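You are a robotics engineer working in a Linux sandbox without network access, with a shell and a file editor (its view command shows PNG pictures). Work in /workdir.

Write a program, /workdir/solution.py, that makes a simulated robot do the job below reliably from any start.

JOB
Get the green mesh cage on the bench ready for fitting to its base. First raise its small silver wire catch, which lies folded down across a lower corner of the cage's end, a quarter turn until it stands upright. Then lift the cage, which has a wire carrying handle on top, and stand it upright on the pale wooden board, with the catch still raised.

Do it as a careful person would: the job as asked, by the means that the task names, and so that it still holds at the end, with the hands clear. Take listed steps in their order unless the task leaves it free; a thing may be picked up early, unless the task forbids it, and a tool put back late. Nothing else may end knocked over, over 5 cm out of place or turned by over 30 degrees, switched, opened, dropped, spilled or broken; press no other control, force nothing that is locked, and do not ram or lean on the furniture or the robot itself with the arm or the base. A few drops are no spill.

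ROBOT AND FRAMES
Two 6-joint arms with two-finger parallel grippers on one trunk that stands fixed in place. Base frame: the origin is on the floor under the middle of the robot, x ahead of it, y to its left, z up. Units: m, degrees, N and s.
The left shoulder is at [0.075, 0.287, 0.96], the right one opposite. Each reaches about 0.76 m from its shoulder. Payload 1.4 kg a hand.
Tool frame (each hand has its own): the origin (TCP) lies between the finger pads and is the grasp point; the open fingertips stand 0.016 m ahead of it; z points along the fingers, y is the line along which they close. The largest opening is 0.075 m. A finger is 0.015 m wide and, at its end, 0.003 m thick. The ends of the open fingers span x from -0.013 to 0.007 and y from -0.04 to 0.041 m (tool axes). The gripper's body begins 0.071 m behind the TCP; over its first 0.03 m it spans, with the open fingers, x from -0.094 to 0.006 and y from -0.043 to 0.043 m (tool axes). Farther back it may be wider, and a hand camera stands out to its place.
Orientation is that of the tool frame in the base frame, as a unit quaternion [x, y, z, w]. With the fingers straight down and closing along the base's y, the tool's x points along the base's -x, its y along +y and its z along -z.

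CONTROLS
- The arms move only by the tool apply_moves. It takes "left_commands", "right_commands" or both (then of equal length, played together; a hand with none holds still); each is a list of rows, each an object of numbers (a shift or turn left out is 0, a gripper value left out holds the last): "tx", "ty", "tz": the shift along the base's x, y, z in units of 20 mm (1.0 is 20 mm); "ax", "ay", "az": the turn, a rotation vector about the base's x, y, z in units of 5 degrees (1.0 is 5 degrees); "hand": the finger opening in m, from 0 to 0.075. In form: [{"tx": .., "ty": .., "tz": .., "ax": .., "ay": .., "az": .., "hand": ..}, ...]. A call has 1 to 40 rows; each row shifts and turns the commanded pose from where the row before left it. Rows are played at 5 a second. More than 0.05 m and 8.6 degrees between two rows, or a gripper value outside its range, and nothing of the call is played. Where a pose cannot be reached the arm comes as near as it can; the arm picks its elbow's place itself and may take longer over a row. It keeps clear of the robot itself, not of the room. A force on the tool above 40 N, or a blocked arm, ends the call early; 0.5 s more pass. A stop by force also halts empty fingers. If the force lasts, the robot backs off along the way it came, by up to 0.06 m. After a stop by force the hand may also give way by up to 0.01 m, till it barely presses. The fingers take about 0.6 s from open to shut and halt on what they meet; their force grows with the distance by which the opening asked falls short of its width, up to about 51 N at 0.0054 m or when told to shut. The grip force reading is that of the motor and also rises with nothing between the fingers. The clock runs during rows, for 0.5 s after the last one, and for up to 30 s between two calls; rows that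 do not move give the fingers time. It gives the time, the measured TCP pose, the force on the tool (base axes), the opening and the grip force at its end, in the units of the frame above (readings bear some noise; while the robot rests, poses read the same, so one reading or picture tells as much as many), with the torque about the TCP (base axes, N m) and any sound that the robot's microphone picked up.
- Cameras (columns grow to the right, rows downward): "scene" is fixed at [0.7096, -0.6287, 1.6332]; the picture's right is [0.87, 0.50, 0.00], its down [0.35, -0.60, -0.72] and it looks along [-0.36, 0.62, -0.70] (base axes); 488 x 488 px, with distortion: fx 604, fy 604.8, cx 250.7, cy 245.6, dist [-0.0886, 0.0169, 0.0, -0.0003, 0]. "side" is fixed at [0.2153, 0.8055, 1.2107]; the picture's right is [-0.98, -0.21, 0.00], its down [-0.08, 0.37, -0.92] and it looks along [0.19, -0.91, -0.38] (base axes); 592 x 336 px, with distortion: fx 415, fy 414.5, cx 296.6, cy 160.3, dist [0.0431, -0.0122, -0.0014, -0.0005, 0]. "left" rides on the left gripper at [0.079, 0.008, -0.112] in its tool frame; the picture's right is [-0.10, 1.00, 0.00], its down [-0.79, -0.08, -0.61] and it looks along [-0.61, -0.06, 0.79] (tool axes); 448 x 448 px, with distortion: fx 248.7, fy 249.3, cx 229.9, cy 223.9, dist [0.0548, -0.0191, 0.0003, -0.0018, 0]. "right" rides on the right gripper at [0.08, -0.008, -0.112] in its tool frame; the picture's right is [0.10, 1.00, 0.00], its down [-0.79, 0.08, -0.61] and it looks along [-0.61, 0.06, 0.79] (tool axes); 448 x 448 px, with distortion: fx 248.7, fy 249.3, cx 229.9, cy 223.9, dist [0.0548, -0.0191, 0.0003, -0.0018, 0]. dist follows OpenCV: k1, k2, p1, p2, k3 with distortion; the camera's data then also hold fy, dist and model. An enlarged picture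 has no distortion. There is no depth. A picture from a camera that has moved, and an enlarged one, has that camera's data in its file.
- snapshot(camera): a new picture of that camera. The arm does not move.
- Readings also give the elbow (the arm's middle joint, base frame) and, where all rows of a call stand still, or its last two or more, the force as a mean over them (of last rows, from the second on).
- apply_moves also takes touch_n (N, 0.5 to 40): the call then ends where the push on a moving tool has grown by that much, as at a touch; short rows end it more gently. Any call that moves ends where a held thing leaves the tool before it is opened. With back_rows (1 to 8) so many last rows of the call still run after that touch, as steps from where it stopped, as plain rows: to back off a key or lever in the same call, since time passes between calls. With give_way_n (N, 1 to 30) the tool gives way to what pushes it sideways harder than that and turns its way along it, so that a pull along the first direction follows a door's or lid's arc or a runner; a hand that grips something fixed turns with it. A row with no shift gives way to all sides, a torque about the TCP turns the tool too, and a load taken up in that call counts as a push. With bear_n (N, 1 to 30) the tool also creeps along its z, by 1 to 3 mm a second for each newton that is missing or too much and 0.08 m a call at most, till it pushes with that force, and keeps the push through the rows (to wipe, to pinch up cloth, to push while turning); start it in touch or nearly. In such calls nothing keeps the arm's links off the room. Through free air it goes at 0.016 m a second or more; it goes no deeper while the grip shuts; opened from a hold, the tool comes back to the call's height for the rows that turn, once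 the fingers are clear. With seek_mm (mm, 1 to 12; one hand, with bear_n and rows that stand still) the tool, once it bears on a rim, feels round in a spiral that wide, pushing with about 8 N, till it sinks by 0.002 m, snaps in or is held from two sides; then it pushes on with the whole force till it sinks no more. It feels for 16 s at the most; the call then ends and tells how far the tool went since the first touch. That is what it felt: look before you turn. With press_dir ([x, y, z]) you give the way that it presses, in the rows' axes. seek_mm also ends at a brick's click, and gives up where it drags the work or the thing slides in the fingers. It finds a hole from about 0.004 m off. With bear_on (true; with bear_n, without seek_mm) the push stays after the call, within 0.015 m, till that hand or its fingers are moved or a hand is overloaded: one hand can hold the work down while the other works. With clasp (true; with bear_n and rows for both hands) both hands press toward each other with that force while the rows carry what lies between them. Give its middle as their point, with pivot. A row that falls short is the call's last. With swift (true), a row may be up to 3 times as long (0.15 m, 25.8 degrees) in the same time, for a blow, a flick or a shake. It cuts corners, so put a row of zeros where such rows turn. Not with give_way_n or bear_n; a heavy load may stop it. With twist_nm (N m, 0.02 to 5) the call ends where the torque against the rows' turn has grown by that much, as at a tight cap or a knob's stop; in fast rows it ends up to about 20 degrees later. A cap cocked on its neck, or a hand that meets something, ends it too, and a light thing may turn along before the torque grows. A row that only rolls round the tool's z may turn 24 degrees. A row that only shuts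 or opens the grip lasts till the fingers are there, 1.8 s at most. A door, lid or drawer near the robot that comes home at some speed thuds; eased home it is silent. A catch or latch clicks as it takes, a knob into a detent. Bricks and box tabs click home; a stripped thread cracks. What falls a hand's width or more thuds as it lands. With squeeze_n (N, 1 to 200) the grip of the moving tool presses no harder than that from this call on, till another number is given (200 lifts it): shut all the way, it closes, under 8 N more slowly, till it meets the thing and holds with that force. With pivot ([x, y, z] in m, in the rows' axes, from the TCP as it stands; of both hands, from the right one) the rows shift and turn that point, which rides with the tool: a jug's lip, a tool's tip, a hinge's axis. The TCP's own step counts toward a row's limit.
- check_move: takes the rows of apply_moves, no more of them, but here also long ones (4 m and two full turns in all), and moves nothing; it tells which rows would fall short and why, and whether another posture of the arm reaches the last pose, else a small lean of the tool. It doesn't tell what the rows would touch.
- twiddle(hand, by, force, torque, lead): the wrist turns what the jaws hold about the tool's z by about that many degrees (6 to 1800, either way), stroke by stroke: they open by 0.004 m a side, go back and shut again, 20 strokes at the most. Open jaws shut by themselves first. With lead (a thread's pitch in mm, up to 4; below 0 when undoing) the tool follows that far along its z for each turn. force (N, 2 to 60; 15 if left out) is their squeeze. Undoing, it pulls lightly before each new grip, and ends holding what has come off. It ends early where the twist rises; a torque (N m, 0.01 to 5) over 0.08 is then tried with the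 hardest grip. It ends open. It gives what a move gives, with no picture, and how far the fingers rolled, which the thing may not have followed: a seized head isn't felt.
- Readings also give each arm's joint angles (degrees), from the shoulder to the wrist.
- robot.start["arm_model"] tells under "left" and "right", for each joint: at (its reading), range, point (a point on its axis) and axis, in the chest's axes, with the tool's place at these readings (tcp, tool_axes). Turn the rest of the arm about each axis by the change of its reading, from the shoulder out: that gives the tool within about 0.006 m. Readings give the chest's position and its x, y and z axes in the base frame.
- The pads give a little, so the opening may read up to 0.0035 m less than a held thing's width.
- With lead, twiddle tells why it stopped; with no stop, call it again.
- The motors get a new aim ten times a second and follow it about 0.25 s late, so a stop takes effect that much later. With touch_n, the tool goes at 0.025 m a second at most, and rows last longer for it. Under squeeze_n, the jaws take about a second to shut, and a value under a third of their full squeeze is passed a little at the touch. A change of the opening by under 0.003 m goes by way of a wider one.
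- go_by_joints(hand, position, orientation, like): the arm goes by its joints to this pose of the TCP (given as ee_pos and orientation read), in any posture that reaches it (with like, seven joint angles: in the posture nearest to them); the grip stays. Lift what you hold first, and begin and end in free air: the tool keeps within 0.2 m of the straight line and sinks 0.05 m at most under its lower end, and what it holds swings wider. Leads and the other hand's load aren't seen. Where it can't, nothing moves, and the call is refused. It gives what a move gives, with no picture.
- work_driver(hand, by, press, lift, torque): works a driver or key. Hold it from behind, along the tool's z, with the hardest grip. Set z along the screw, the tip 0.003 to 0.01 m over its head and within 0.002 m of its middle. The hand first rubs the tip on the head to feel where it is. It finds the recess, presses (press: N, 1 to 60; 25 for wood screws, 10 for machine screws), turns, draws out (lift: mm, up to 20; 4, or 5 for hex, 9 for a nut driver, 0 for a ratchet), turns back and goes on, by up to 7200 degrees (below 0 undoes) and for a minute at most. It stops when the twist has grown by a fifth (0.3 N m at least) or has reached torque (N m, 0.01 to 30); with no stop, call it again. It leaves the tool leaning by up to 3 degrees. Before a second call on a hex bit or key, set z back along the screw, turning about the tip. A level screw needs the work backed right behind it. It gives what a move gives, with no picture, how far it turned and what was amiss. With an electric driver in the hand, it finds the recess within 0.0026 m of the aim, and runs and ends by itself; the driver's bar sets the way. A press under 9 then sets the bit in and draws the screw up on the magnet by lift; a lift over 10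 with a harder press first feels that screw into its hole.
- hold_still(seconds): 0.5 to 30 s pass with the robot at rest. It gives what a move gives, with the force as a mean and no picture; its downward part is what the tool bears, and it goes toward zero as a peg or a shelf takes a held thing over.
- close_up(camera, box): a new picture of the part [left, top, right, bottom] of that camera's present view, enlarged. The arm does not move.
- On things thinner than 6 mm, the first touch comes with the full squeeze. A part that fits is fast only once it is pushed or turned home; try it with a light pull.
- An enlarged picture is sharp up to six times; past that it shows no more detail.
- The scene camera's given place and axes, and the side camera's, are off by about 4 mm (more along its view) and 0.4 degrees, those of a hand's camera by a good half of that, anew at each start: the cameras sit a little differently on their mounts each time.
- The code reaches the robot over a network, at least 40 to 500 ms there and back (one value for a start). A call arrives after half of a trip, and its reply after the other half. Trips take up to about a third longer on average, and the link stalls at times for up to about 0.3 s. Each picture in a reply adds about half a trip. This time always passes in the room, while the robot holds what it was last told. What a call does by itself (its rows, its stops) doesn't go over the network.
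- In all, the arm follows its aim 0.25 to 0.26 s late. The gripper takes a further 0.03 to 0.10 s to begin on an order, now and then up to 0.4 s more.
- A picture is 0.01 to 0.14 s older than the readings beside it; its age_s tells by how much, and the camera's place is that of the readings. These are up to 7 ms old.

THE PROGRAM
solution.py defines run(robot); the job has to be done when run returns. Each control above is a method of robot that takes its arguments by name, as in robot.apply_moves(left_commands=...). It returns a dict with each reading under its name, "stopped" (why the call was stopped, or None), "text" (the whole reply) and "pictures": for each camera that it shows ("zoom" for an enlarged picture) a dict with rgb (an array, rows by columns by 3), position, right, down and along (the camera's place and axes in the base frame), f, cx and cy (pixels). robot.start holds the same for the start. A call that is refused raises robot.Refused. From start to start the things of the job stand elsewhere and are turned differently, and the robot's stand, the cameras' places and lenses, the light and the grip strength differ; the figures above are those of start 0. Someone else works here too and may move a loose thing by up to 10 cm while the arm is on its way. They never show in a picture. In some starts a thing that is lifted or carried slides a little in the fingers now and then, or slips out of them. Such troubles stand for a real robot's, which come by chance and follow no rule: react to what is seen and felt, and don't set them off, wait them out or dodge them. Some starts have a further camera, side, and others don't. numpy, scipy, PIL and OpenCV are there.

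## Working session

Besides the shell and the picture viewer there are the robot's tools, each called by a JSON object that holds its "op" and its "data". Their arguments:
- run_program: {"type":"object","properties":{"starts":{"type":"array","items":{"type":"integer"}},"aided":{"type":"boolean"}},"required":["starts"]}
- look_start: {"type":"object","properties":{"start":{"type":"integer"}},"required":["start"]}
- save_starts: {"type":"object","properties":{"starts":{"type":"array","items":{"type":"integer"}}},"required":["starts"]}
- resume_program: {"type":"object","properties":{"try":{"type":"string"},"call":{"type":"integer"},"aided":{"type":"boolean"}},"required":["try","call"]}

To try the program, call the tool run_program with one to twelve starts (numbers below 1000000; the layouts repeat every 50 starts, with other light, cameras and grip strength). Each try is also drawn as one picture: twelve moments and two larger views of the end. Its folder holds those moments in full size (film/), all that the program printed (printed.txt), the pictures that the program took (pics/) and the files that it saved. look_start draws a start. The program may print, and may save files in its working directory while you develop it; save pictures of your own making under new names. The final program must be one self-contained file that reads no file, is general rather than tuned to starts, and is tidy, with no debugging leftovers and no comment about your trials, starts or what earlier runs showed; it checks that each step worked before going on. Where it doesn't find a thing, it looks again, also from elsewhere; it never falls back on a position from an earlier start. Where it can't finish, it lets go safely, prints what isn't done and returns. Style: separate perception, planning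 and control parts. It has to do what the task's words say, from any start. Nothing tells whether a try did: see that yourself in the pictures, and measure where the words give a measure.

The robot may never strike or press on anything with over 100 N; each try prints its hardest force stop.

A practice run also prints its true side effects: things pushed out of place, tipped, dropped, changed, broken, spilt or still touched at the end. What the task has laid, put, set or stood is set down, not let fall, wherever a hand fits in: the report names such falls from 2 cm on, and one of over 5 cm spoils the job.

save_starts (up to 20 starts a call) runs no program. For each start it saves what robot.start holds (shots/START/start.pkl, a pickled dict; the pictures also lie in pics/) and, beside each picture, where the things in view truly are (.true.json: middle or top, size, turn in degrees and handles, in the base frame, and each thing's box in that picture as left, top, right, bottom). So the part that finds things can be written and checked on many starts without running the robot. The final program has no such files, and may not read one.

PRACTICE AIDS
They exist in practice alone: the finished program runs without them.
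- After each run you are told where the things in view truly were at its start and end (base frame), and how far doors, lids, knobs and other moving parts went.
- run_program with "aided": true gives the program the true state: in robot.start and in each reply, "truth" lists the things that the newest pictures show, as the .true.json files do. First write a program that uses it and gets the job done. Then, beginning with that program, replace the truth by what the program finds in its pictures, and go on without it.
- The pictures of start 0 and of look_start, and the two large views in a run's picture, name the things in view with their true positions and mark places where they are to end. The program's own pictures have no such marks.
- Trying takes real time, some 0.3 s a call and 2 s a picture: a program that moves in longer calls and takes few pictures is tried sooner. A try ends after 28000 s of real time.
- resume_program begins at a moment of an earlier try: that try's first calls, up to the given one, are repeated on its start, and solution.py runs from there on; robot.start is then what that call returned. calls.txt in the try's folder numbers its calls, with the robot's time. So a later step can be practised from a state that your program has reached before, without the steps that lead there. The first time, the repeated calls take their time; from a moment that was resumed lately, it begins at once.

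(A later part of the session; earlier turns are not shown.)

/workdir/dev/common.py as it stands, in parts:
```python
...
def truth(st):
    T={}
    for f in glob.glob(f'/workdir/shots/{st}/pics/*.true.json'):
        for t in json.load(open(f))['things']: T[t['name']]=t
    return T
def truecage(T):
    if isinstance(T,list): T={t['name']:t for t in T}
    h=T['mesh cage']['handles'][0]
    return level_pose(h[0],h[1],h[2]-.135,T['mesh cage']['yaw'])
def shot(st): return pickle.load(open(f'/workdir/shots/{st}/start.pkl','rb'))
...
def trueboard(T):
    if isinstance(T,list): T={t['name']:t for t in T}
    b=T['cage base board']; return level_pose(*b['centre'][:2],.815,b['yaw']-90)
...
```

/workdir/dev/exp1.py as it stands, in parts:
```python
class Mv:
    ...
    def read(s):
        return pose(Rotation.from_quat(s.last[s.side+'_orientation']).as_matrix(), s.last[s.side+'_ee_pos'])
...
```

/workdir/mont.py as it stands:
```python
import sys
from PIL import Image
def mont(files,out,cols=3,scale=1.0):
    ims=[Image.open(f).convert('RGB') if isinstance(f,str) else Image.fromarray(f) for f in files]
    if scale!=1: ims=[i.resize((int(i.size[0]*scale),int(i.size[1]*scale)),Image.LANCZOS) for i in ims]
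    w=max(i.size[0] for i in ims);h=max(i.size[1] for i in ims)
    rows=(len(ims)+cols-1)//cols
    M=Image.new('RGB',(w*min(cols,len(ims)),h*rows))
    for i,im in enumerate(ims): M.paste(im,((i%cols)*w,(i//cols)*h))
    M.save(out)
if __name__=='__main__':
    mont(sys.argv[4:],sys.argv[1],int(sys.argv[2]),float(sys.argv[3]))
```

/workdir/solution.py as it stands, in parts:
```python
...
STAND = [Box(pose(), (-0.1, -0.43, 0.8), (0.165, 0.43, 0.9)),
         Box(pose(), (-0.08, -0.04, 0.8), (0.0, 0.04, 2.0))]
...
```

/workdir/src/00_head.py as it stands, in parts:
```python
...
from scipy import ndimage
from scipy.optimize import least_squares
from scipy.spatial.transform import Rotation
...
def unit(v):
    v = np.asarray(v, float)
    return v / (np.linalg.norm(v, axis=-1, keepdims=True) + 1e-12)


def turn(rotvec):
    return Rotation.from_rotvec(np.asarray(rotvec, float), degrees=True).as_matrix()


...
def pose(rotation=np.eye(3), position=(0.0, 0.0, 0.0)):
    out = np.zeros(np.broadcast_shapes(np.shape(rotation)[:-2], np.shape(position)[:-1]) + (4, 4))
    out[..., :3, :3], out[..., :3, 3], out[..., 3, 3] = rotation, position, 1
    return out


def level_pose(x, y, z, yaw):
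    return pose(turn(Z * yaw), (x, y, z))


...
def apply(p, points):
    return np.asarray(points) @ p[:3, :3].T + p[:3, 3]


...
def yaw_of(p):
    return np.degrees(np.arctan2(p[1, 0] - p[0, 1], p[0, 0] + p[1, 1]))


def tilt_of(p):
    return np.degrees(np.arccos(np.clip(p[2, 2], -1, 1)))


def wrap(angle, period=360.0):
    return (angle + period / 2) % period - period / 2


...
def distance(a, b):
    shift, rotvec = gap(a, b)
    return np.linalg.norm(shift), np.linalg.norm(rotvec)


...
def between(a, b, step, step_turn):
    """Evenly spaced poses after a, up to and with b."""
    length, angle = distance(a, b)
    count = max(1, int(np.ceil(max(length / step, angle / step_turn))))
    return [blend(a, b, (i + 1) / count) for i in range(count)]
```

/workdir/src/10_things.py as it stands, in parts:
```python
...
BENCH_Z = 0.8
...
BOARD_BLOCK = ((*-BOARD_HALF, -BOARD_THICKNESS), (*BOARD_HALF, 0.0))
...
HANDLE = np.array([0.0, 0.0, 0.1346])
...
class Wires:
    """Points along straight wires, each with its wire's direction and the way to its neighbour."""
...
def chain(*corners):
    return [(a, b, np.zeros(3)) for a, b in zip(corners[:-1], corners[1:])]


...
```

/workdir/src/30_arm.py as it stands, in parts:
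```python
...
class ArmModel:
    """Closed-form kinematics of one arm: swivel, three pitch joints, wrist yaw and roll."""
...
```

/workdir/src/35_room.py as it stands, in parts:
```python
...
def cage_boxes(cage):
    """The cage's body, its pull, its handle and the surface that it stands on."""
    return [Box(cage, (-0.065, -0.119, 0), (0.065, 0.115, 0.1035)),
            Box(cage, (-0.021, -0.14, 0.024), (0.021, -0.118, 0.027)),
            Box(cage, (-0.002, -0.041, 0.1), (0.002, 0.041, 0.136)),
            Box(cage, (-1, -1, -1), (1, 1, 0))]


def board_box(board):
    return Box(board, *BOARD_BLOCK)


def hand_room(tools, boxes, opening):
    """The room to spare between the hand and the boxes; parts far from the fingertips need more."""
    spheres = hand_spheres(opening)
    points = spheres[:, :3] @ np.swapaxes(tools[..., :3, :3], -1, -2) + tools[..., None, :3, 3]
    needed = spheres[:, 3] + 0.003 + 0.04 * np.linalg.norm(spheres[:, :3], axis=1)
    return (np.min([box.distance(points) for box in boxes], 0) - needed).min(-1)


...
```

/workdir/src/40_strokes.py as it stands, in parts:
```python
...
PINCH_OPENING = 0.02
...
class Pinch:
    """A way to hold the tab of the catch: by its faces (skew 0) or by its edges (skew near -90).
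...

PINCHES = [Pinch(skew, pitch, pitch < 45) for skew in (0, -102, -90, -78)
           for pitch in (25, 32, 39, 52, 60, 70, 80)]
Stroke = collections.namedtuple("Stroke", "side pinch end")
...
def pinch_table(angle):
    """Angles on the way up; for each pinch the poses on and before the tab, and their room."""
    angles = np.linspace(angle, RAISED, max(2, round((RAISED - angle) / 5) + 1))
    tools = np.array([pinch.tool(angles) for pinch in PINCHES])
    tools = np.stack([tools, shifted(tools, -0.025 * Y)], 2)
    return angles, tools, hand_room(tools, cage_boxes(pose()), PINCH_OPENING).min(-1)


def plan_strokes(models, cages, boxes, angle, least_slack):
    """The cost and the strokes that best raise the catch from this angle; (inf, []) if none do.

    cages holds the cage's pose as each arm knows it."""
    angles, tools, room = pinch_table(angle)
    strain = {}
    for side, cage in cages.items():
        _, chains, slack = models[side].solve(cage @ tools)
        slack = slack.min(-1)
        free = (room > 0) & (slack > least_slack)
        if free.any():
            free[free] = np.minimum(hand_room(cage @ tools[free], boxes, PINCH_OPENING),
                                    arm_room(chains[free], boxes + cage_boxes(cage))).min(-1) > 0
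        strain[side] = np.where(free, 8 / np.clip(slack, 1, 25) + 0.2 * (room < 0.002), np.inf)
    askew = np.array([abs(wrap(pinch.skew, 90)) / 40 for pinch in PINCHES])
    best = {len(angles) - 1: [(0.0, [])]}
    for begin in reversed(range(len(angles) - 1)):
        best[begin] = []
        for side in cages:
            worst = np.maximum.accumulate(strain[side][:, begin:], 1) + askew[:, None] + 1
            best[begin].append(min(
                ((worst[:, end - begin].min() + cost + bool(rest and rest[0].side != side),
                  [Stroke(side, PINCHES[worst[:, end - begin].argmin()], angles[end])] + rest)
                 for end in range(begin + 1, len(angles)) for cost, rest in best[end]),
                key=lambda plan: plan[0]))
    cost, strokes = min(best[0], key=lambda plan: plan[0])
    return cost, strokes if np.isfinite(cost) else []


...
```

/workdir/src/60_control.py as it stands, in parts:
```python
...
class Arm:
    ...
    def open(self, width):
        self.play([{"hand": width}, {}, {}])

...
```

View /workdir/pics/a.png

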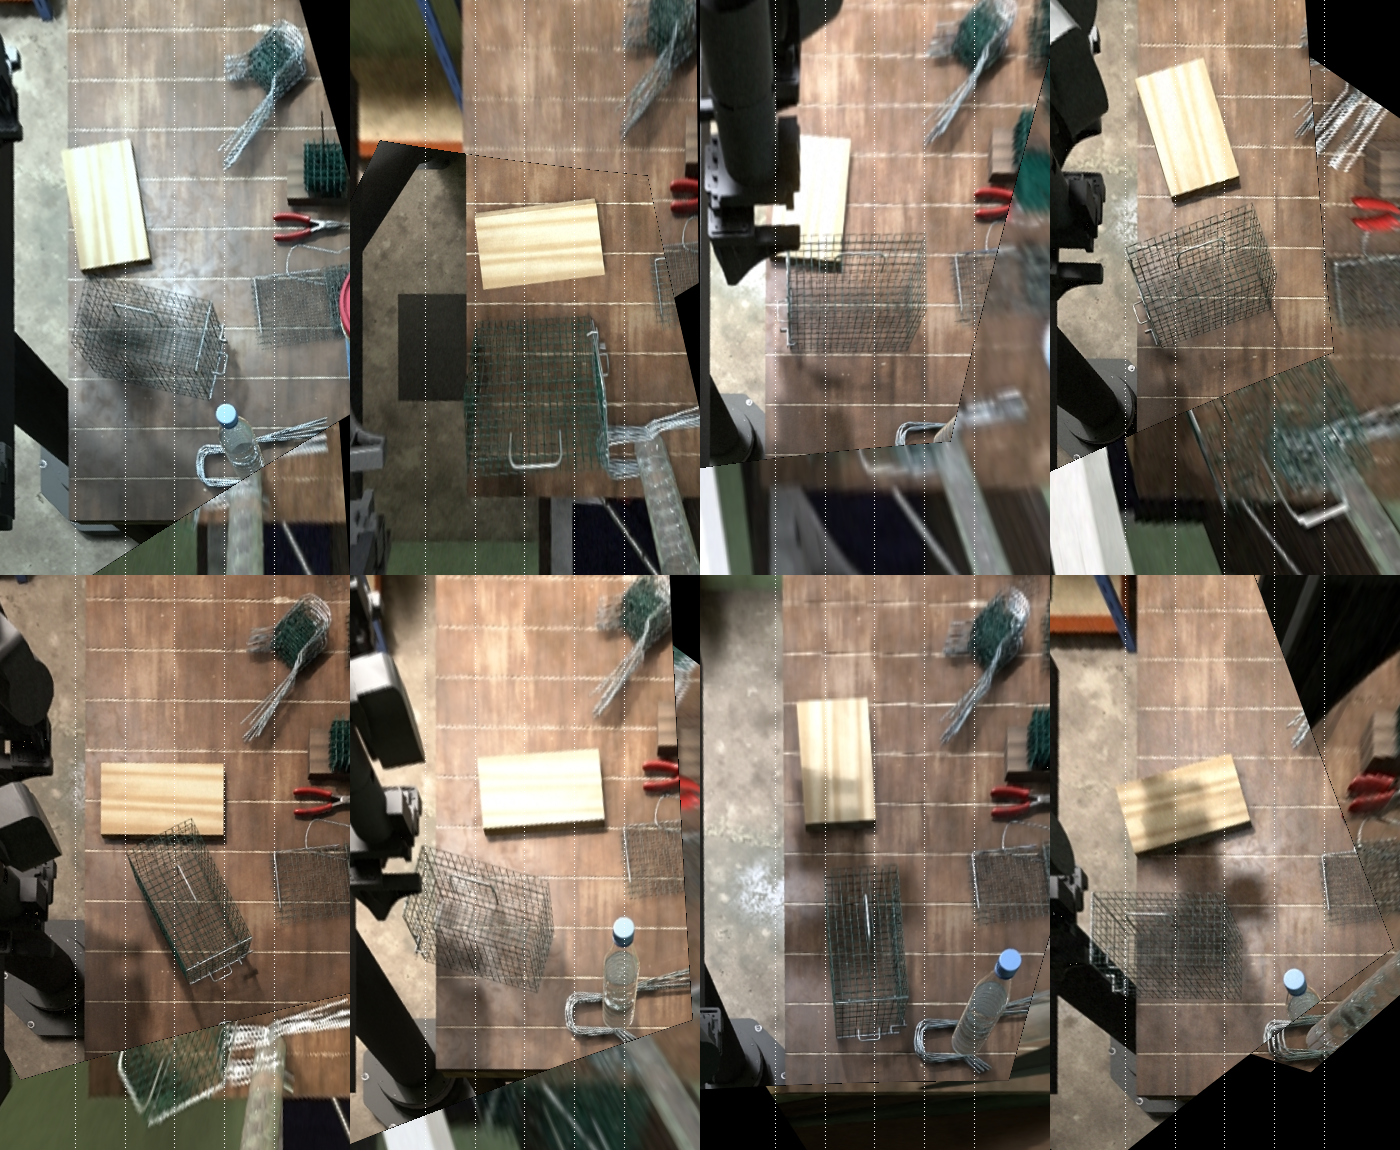

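```bash
cd /workdir; cat > src/45_carry.py <<'E'
CARRY_HEIGHT = BENCH_Z + 0.031
HOLD_OPENING = 0.024
WIRE_IN_TOOL = np.array([-0.003, 0.0, 0.003])
GOOD_SLACK = 7.0
FOOTPRINT = Wires(chain((-0.065, 0.115, 0), (0.065, 0.115, 0), (0.073, -0.135, 0), (-0.065, -0.135, 0),
                        (-0.065, 0.115, 0)), 0.015).points
Carry = collections.namedtuple("Carry", "slack side hold goal")


def handle_holds():
    """Tool poses in the cage's frame whose jaws close across the handle, and their tilts."""
    down = np.column_stack([Y, X, -Z])
    rotations = np.array([turn(Y * roll) @ turn(X * pitch) @ turn(Z * half) @ down
                          for roll in range(-45, 46, 15) for pitch in range(-56, 57, 14) for half in (0, 180)])
    holds = pose(rotations, HANDLE - rotations @ WIRE_IN_TOOL)
    holds = holds[hand_room(holds, cage_boxes(pose())[:1], HOLD_OPENING) > 0.002]
    return holds, np.degrees(np.arccos(-holds[:, 2, 2]))


HOLDS, HOLD_TILTS = handle_holds()


def way_out(hold):
    """The direction, in the cage's frame, in which the open jaws leave the handle."""
    return -unit(hold[:3, 2] * [1, 0.5, 1])


def at_height(cage, height):
    return level_pose(*cage[:2, 3], height, yaw_of(cage))


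def carry_slack(model, holds, cage, goal):
    """For each hold, the arm's least slack while it takes the cage to the goal."""
    lifted, above = at_height(cage, CARRY_HEIGHT), at_height(goal, CARRY_HEIGHT)
    stations = np.array([cage, goal, lifted] + between(lifted, above, 0.06, 15))
    tools = stations[:, None] @ holds
    return np.where(hand_room(tools, STAND, HOLD_OPENING) > 0.01, model.slack(tools), -90).min(0)


def plan_carry(models, cage, goals):
    """The best arm, hold and goal for taking the cage to one of the goals in one go."""
    options = []
    for (side, model), goal in itertools.product(models.items(), goals):
        slack = carry_slack(model, HOLDS, cage, goal)
        merit = np.minimum(slack, 16) - HOLD_TILTS / 12 - abs(wrap(yaw_of(goal) - yaw_of(cage))) / 40
        options.append((merit.max(), Carry(slack[merit.argmax()], side, HOLDS[merit.argmax()], goal)))
    return max(options, key=lambda option: option[0])[1]


def seats(board):
    """The two poses in which the cage stands wholly on the board."""
    return [board, board @ pose(turn(Z * 180))]


def free_ground(cage, board):
    """The outline of the part of the bench that the two things, and the gap between them, take up."""
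    points = np.vstack([apply(cage, FOOTPRINT), apply(board, list(itertools.product(*zip(*BOARD_BLOCK))))])
    return ConvexHull(points[:, :2]).equations


def resting_places(cage, board, ground):
    """Poses on the bench where the cage can be put down for a while, and the cost of each."""
    ticks = np.arange(-8, 9) * 0.025
    x, y, yaw = np.array(list(itertools.product(ticks, ticks, np.arange(-165, 181, 15)))).T
    places = pose(turn(np.outer(yaw + yaw_of(cage), Z)),
                  np.column_stack([x + cage[0, 3], y + cage[1, 3], np.full_like(x, BENCH_Z)]))
    rims = FOOTPRINT @ np.swapaxes(places[:, :3, :3], 1, 2) + places[:, None, :3, 3]
    beyond = (rims[..., :2] @ ground[:, :2].T + ground[:, 2]).max((1, 2))
    middle = (places[:, :2, 3] @ ground[:, :2].T + ground[:, 2]).max(1)
    keep = (beyond < 0.08) & (middle < -0.04) & (board_box(board).distance(rims).min(1) > 0.025)
    cost = 12 * np.maximum(beyond, 0) + 2 * np.hypot(x, y) + np.abs(yaw) / 250
    return places[keep], cost[keep]


def linking_slack(models, cages, places):
    """For each cage pose and place, the slack of the best hold that suits both."""
    return np.max([np.minimum(model.slack(np.array(cages)[:, None, None] @ HOLDS),
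                              model.slack(places[:, None] @ HOLDS)).max(-1) for model in models.values()], 0)


def plan_staging(models, cage, board, ground):
    """A carry to a nearby place on the bench where the catch can be reached, or None."""
    places, costs = resting_places(cage, board, ground)
    reachable = linking_slack(models, [cage], places)[0]
    costs = costs + 0.1 * np.maximum(12 - reachable, 0)
    best, best_cost = None, np.inf
    for index in np.argsort(costs):
        if costs[index] + 2.6 > best_cost:
            break
        shift, angle = distance(cage, places[index])
        if reachable[index] < 3 or (shift < 0.02 and angle < 10):
            continue
        cost = costs[index] + plan_strokes(models, dict.fromkeys(models, places[index]),
                                           STAND + [board_box(board)], 0.0, GOOD_SLACK + 4)[0]
        if cost < best_cost:
            carry = plan_carry(models, cage, [places[index]])
            if carry.slack >= 3:
                best, best_cost = carry, cost
    return best


def plan_delivery(models, cage, board, ground):
    """A carry onto the board or, if no arm can do that in one go, to a place on the way; or None."""
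    direct = plan_carry(models, cage, seats(board))
    if direct.slack >= GOOD_SLACK:
        return direct
    places, costs = resting_places(cage, board, ground)
    askew = board @ pose(turn(np.outer(np.arange(0, 360, 15), Z)))
    places, costs = np.concatenate([places, askew]), np.r_[costs, np.ones(len(askew))]
    there, *onward = linking_slack(models, [cage] + seats(board), places)
    merit = np.minimum(np.minimum(there, np.max(onward, 0)), 14) - 5 * costs - 100 * (there < 3)
    for index in np.argsort(-merit)[:30]:
        first = plan_carry(models, cage, [places[index]])
        second = plan_carry(models, places[index], seats(board))
        if first.slack >= 3 and min(first.slack, second.slack) > direct.slack + 2:
            return first
    return direct if direct.slack > 0 else None


E
sed -i 's/^from scipy.optimize import least_squares/from scipy.spatial import ConvexHull/' src/00_head.py
python3 - <<'E'
s=open('/workdir/src/40_strokes.py').read()
s=s.replace('''PINCHES = [Pinch(skew, pitch, pitch < 45) for skew in (0, -102, -90, -78)
           for pitch in (25, 32, 39, 52, 60, 70, 80)]''','''PINCHES = [Pinch(skew, pitch, pitch < 45) for skew in (0, -103, -90, -76)
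           for pitch in (26, 33, 40, 50, 56, 63, 70, 77, 85)]''')
s=s.replace('''    """Angles on the way up; for each pinch the poses on and before the tab, and their room."""''','''    """Angles on the way up; for each pinch the poses on and before the tab, and how awkward they are.

    A low camera sees less of the cage than a high one, and least when it leans toward the pull."""''')
s=s.replace('''    return angles, tools, hand_room(tools, cage_boxes(pose()), PINCH_OPENING).min(-1)
''','''    room = hand_room(tools, cage_boxes(pose()), PINCH_OPENING).min(-1)
    awkward = np.array([abs(wrap(pinch.skew, 90)) / 40
                        + pinch.camera_below * (0.15 + np.maximum(-40 - pinch.skew - angles, 0) / 15)
                        for pinch in PINCHES])
    return angles, tools, np.where((room > 0) & (awkward < 1.6), awkward + 0.2 * (room < 0.002), np.inf)
''')
s=s.replace("angles, tools, room = pinch_table(angle)","angles, tools, awkward = pinch_table(angle)").replace("free = (room > 0) &","free = np.isfinite(awkward) &").replace("+ 0.2 * (room < 0.002), np.inf)\n    askew = np.array([abs(wrap(pinch.skew, 90)) / 40 for pinch in PINCHES])\n","+ awkward, np.inf)\n").replace(" + askew[:, None] + 1"," + 1")
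open('/workdir/src/40_strokes.py','w').write(s)
E
cat > dev/t_plan2.py <<'E'
exec(open('/workdir/dev/common.py').read())
s=shot(0); M={k:ArmModel(s,k) for k in ('left','right')}
print(len(HOLDS))
def cs(c): return 'None' if c is None else f'[{c.side[0]} sl{c.slack:.0f} tilt{180-tilt_of(c.hold):.0f} ->{c.goal[:2,3].round(2)} {yaw_of(c.goal):.0f} z{c.goal[2,3]:.3f}]'
for st in range(20):
    T=truth(st); C=truecage(T); B=trueboard(T); t=time.time(); G=free_ground(C,B); out=f'{st} {C[:2,3].round(2)} {yaw_of(C):.0f} '
    c,S=plan_strokes(M,{k:C for k in M},STAND+[board_box(B)],0.,7)
    if not S:
        k=plan_staging(M,C,B,G); out+='STAGE'+cs(k); C=k.goal
        c,S=plan_strokes(M,{k:C for k in M},STAND+[board_box(B)],0.,7)
    out+=f' {c:.2f} '+str([(x.side[0],x.pinch.skew,x.pinch.pitch,round(x.end)) for x in S])
    for i in range(3):
        k=plan_delivery(M,C,B,G); out+=' '+cs(k); C=k.goal
        if min(sum(distance(C,g)) for g in seats(B))<.01: break
    print(out,round(time.time()-t,1))
E
python3 dev/t_plan2.py
```

```text
96
0 [ 0.54 -0.09] -77  2.99 [('r', 0, 40, 56), ('r', -90, 40, 92)] [r sl20 tilt67 ->[0.48 0.25] 1 z0.815] 0.1
1 [ 0.41 -0.12] -9  3.64 [('r', 0, 50, 20), ('r', -76, 63, 92)] [l sl16 tilt33 ->[0.43 0.23] -17 z0.815] 0.1
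2 [ 0.39 -0.05] 3  4.13 [('r', 0, 50, 20), ('r', -76, 63, 92)] [l sl21 tilt20 ->[0.46 0.3 ] 1 z0.815] 0.1
3 [ 0.46 -0.11] 77 STAGE[r sl16 tilt31 ->[ 0.51 -0.09] -178 z0.800] 3.02 [('l', 0, 40, 61), ('l', -90, 33, 92)] [r sl25 tilt40 ->[0.36 0.18] -171 z0.815] 2.1
4 [ 0.38 -0.17] 177  3.04 [('l', 0, 40, 51), ('l', -90, 33, 92)] [l sl22 tilt40 ->[0.43 0.1 ] 178 z0.815] 0.0
5 [ 0.52 -0.07] -78  3.10 [('r', 0, 40, 56), ('r', -90, 40, 92)] [r sl16 tilt44 ->[0.45 0.15] -78 z0.815] 0.0
6 [0.48 0.  ] -67  3.11 [('r', 0, 40, 56), ('r', -90, 40, 92)] [l sl17 tilt30 ->[0.44 0.25] 8 z0.815] 0.0
7 [ 0.51 -0.1 ] 93 STAGE[r sl39 tilt44 ->[ 0.49 -0.12] -177 z0.800] 2.94 [('l', 0, 40, 56), ('l', -90, 33, 92)] [l sl22 tilt50 ->[0.52 0.12] -83 z0.815] 0.7
8 [ 0.44 -0.03] -89 STAGE[l sl30 tilt33 ->[ 0.49 -0.01] -59 z0.800] 2.95 [('r', 0, 40, 61), ('r', -90, 40, 92)] [l sl19 tilt30 ->[0.36 0.2 ] -5 z0.815] 0.7
9 [ 0.53 -0.11] -74  3.02 [('r', 0, 40, 56), ('r', -90, 40, 92)] [r sl19 tilt42 ->[0.41 0.16] -30 z0.815] 0.0
10 [ 0.38 -0.1 ] -1  3.93 [('r', 0, 63, 20), ('r', -76, 63, 92)] [l sl28 tilt31 ->[0.45 0.16] 2 z0.815] 0.0
11 [ 0.46 -0.01] -70 STAGE[r sl17 tilt28 ->[0.46 0.02] -55 z0.800] 3.00 [('r', 0, 40, 61), ('r', -90, 40, 92)] [l sl17 tilt20 ->[0.43 0.32] 17 z0.815] 1.0
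12 [ 0.54 -0.09] 27 STAGE[r sl12 tilt51 ->[ 0.56 -0.09] -63 z0.800] 2.94 [('r', 0, 40, 56), ('r', -90, 40, 92)] [r sl26 tilt50 ->[0.48 0.14] -90 z0.815] 1.1
13 [ 0.47 -0.14] -132  4.37 [('r', 0, 77, 41), ('l', -76, 26, 92)] [r sl20 tilt50 ->[0.54 0.1 ] -83 z0.815] 0.0
14 [ 0.43 -0.14] -106 STAGE[l sl25 tilt56 ->[ 0.46 -0.09] 179 z0.800] 3.06 [('l', 0, 40, 56), ('l', -90, 33, 92)] [l sl26 tilt44 ->[0.54 0.16] -85 z0.815] 2.2
15 [ 0.48 -0.2 ] 5 STAGE[r sl3 tilt14 ->[ 0.48 -0.2 ] -160 z0.800] 2.94 [('l', 0, 40, 51), ('l', -90, 26, 92)] [l sl23 tilt61 ->[0.43 0.21] -176 z0.815] 1.9
16 [ 0.51 -0.17] -155  2.94 [('l', 0, 40, 51), ('l', -90, 26, 92)] [r sl16 tilt50 ->[0.54 0.1 ] -77 z0.815] 0.0
17 [ 0.53 -0.09] -56  3.09 [('r', 0, 40, 56), ('r', -90, 40, 92)] [l sl26 tilt47 ->[0.52 0.15] -90 z0.815] 0.0
18 [ 0.49 -0.06] -118  3.78 [('r', 0, 85, 51), ('r', -76, 63, 92)] [l sl23 tilt42 ->[0.57 0.17] -99 z0.815] 0.0
19 [ 0.42 -0.18] -91 STAGE[r sl17 tilt20 ->[ 0.45 -0.13] -166 z0.800] 2.99 [('l', 0, 40, 51), ('l', -90, 33, 92)] [l sl24 tilt44 ->[0.42 0.14] -74 z0.815] 2.2
```

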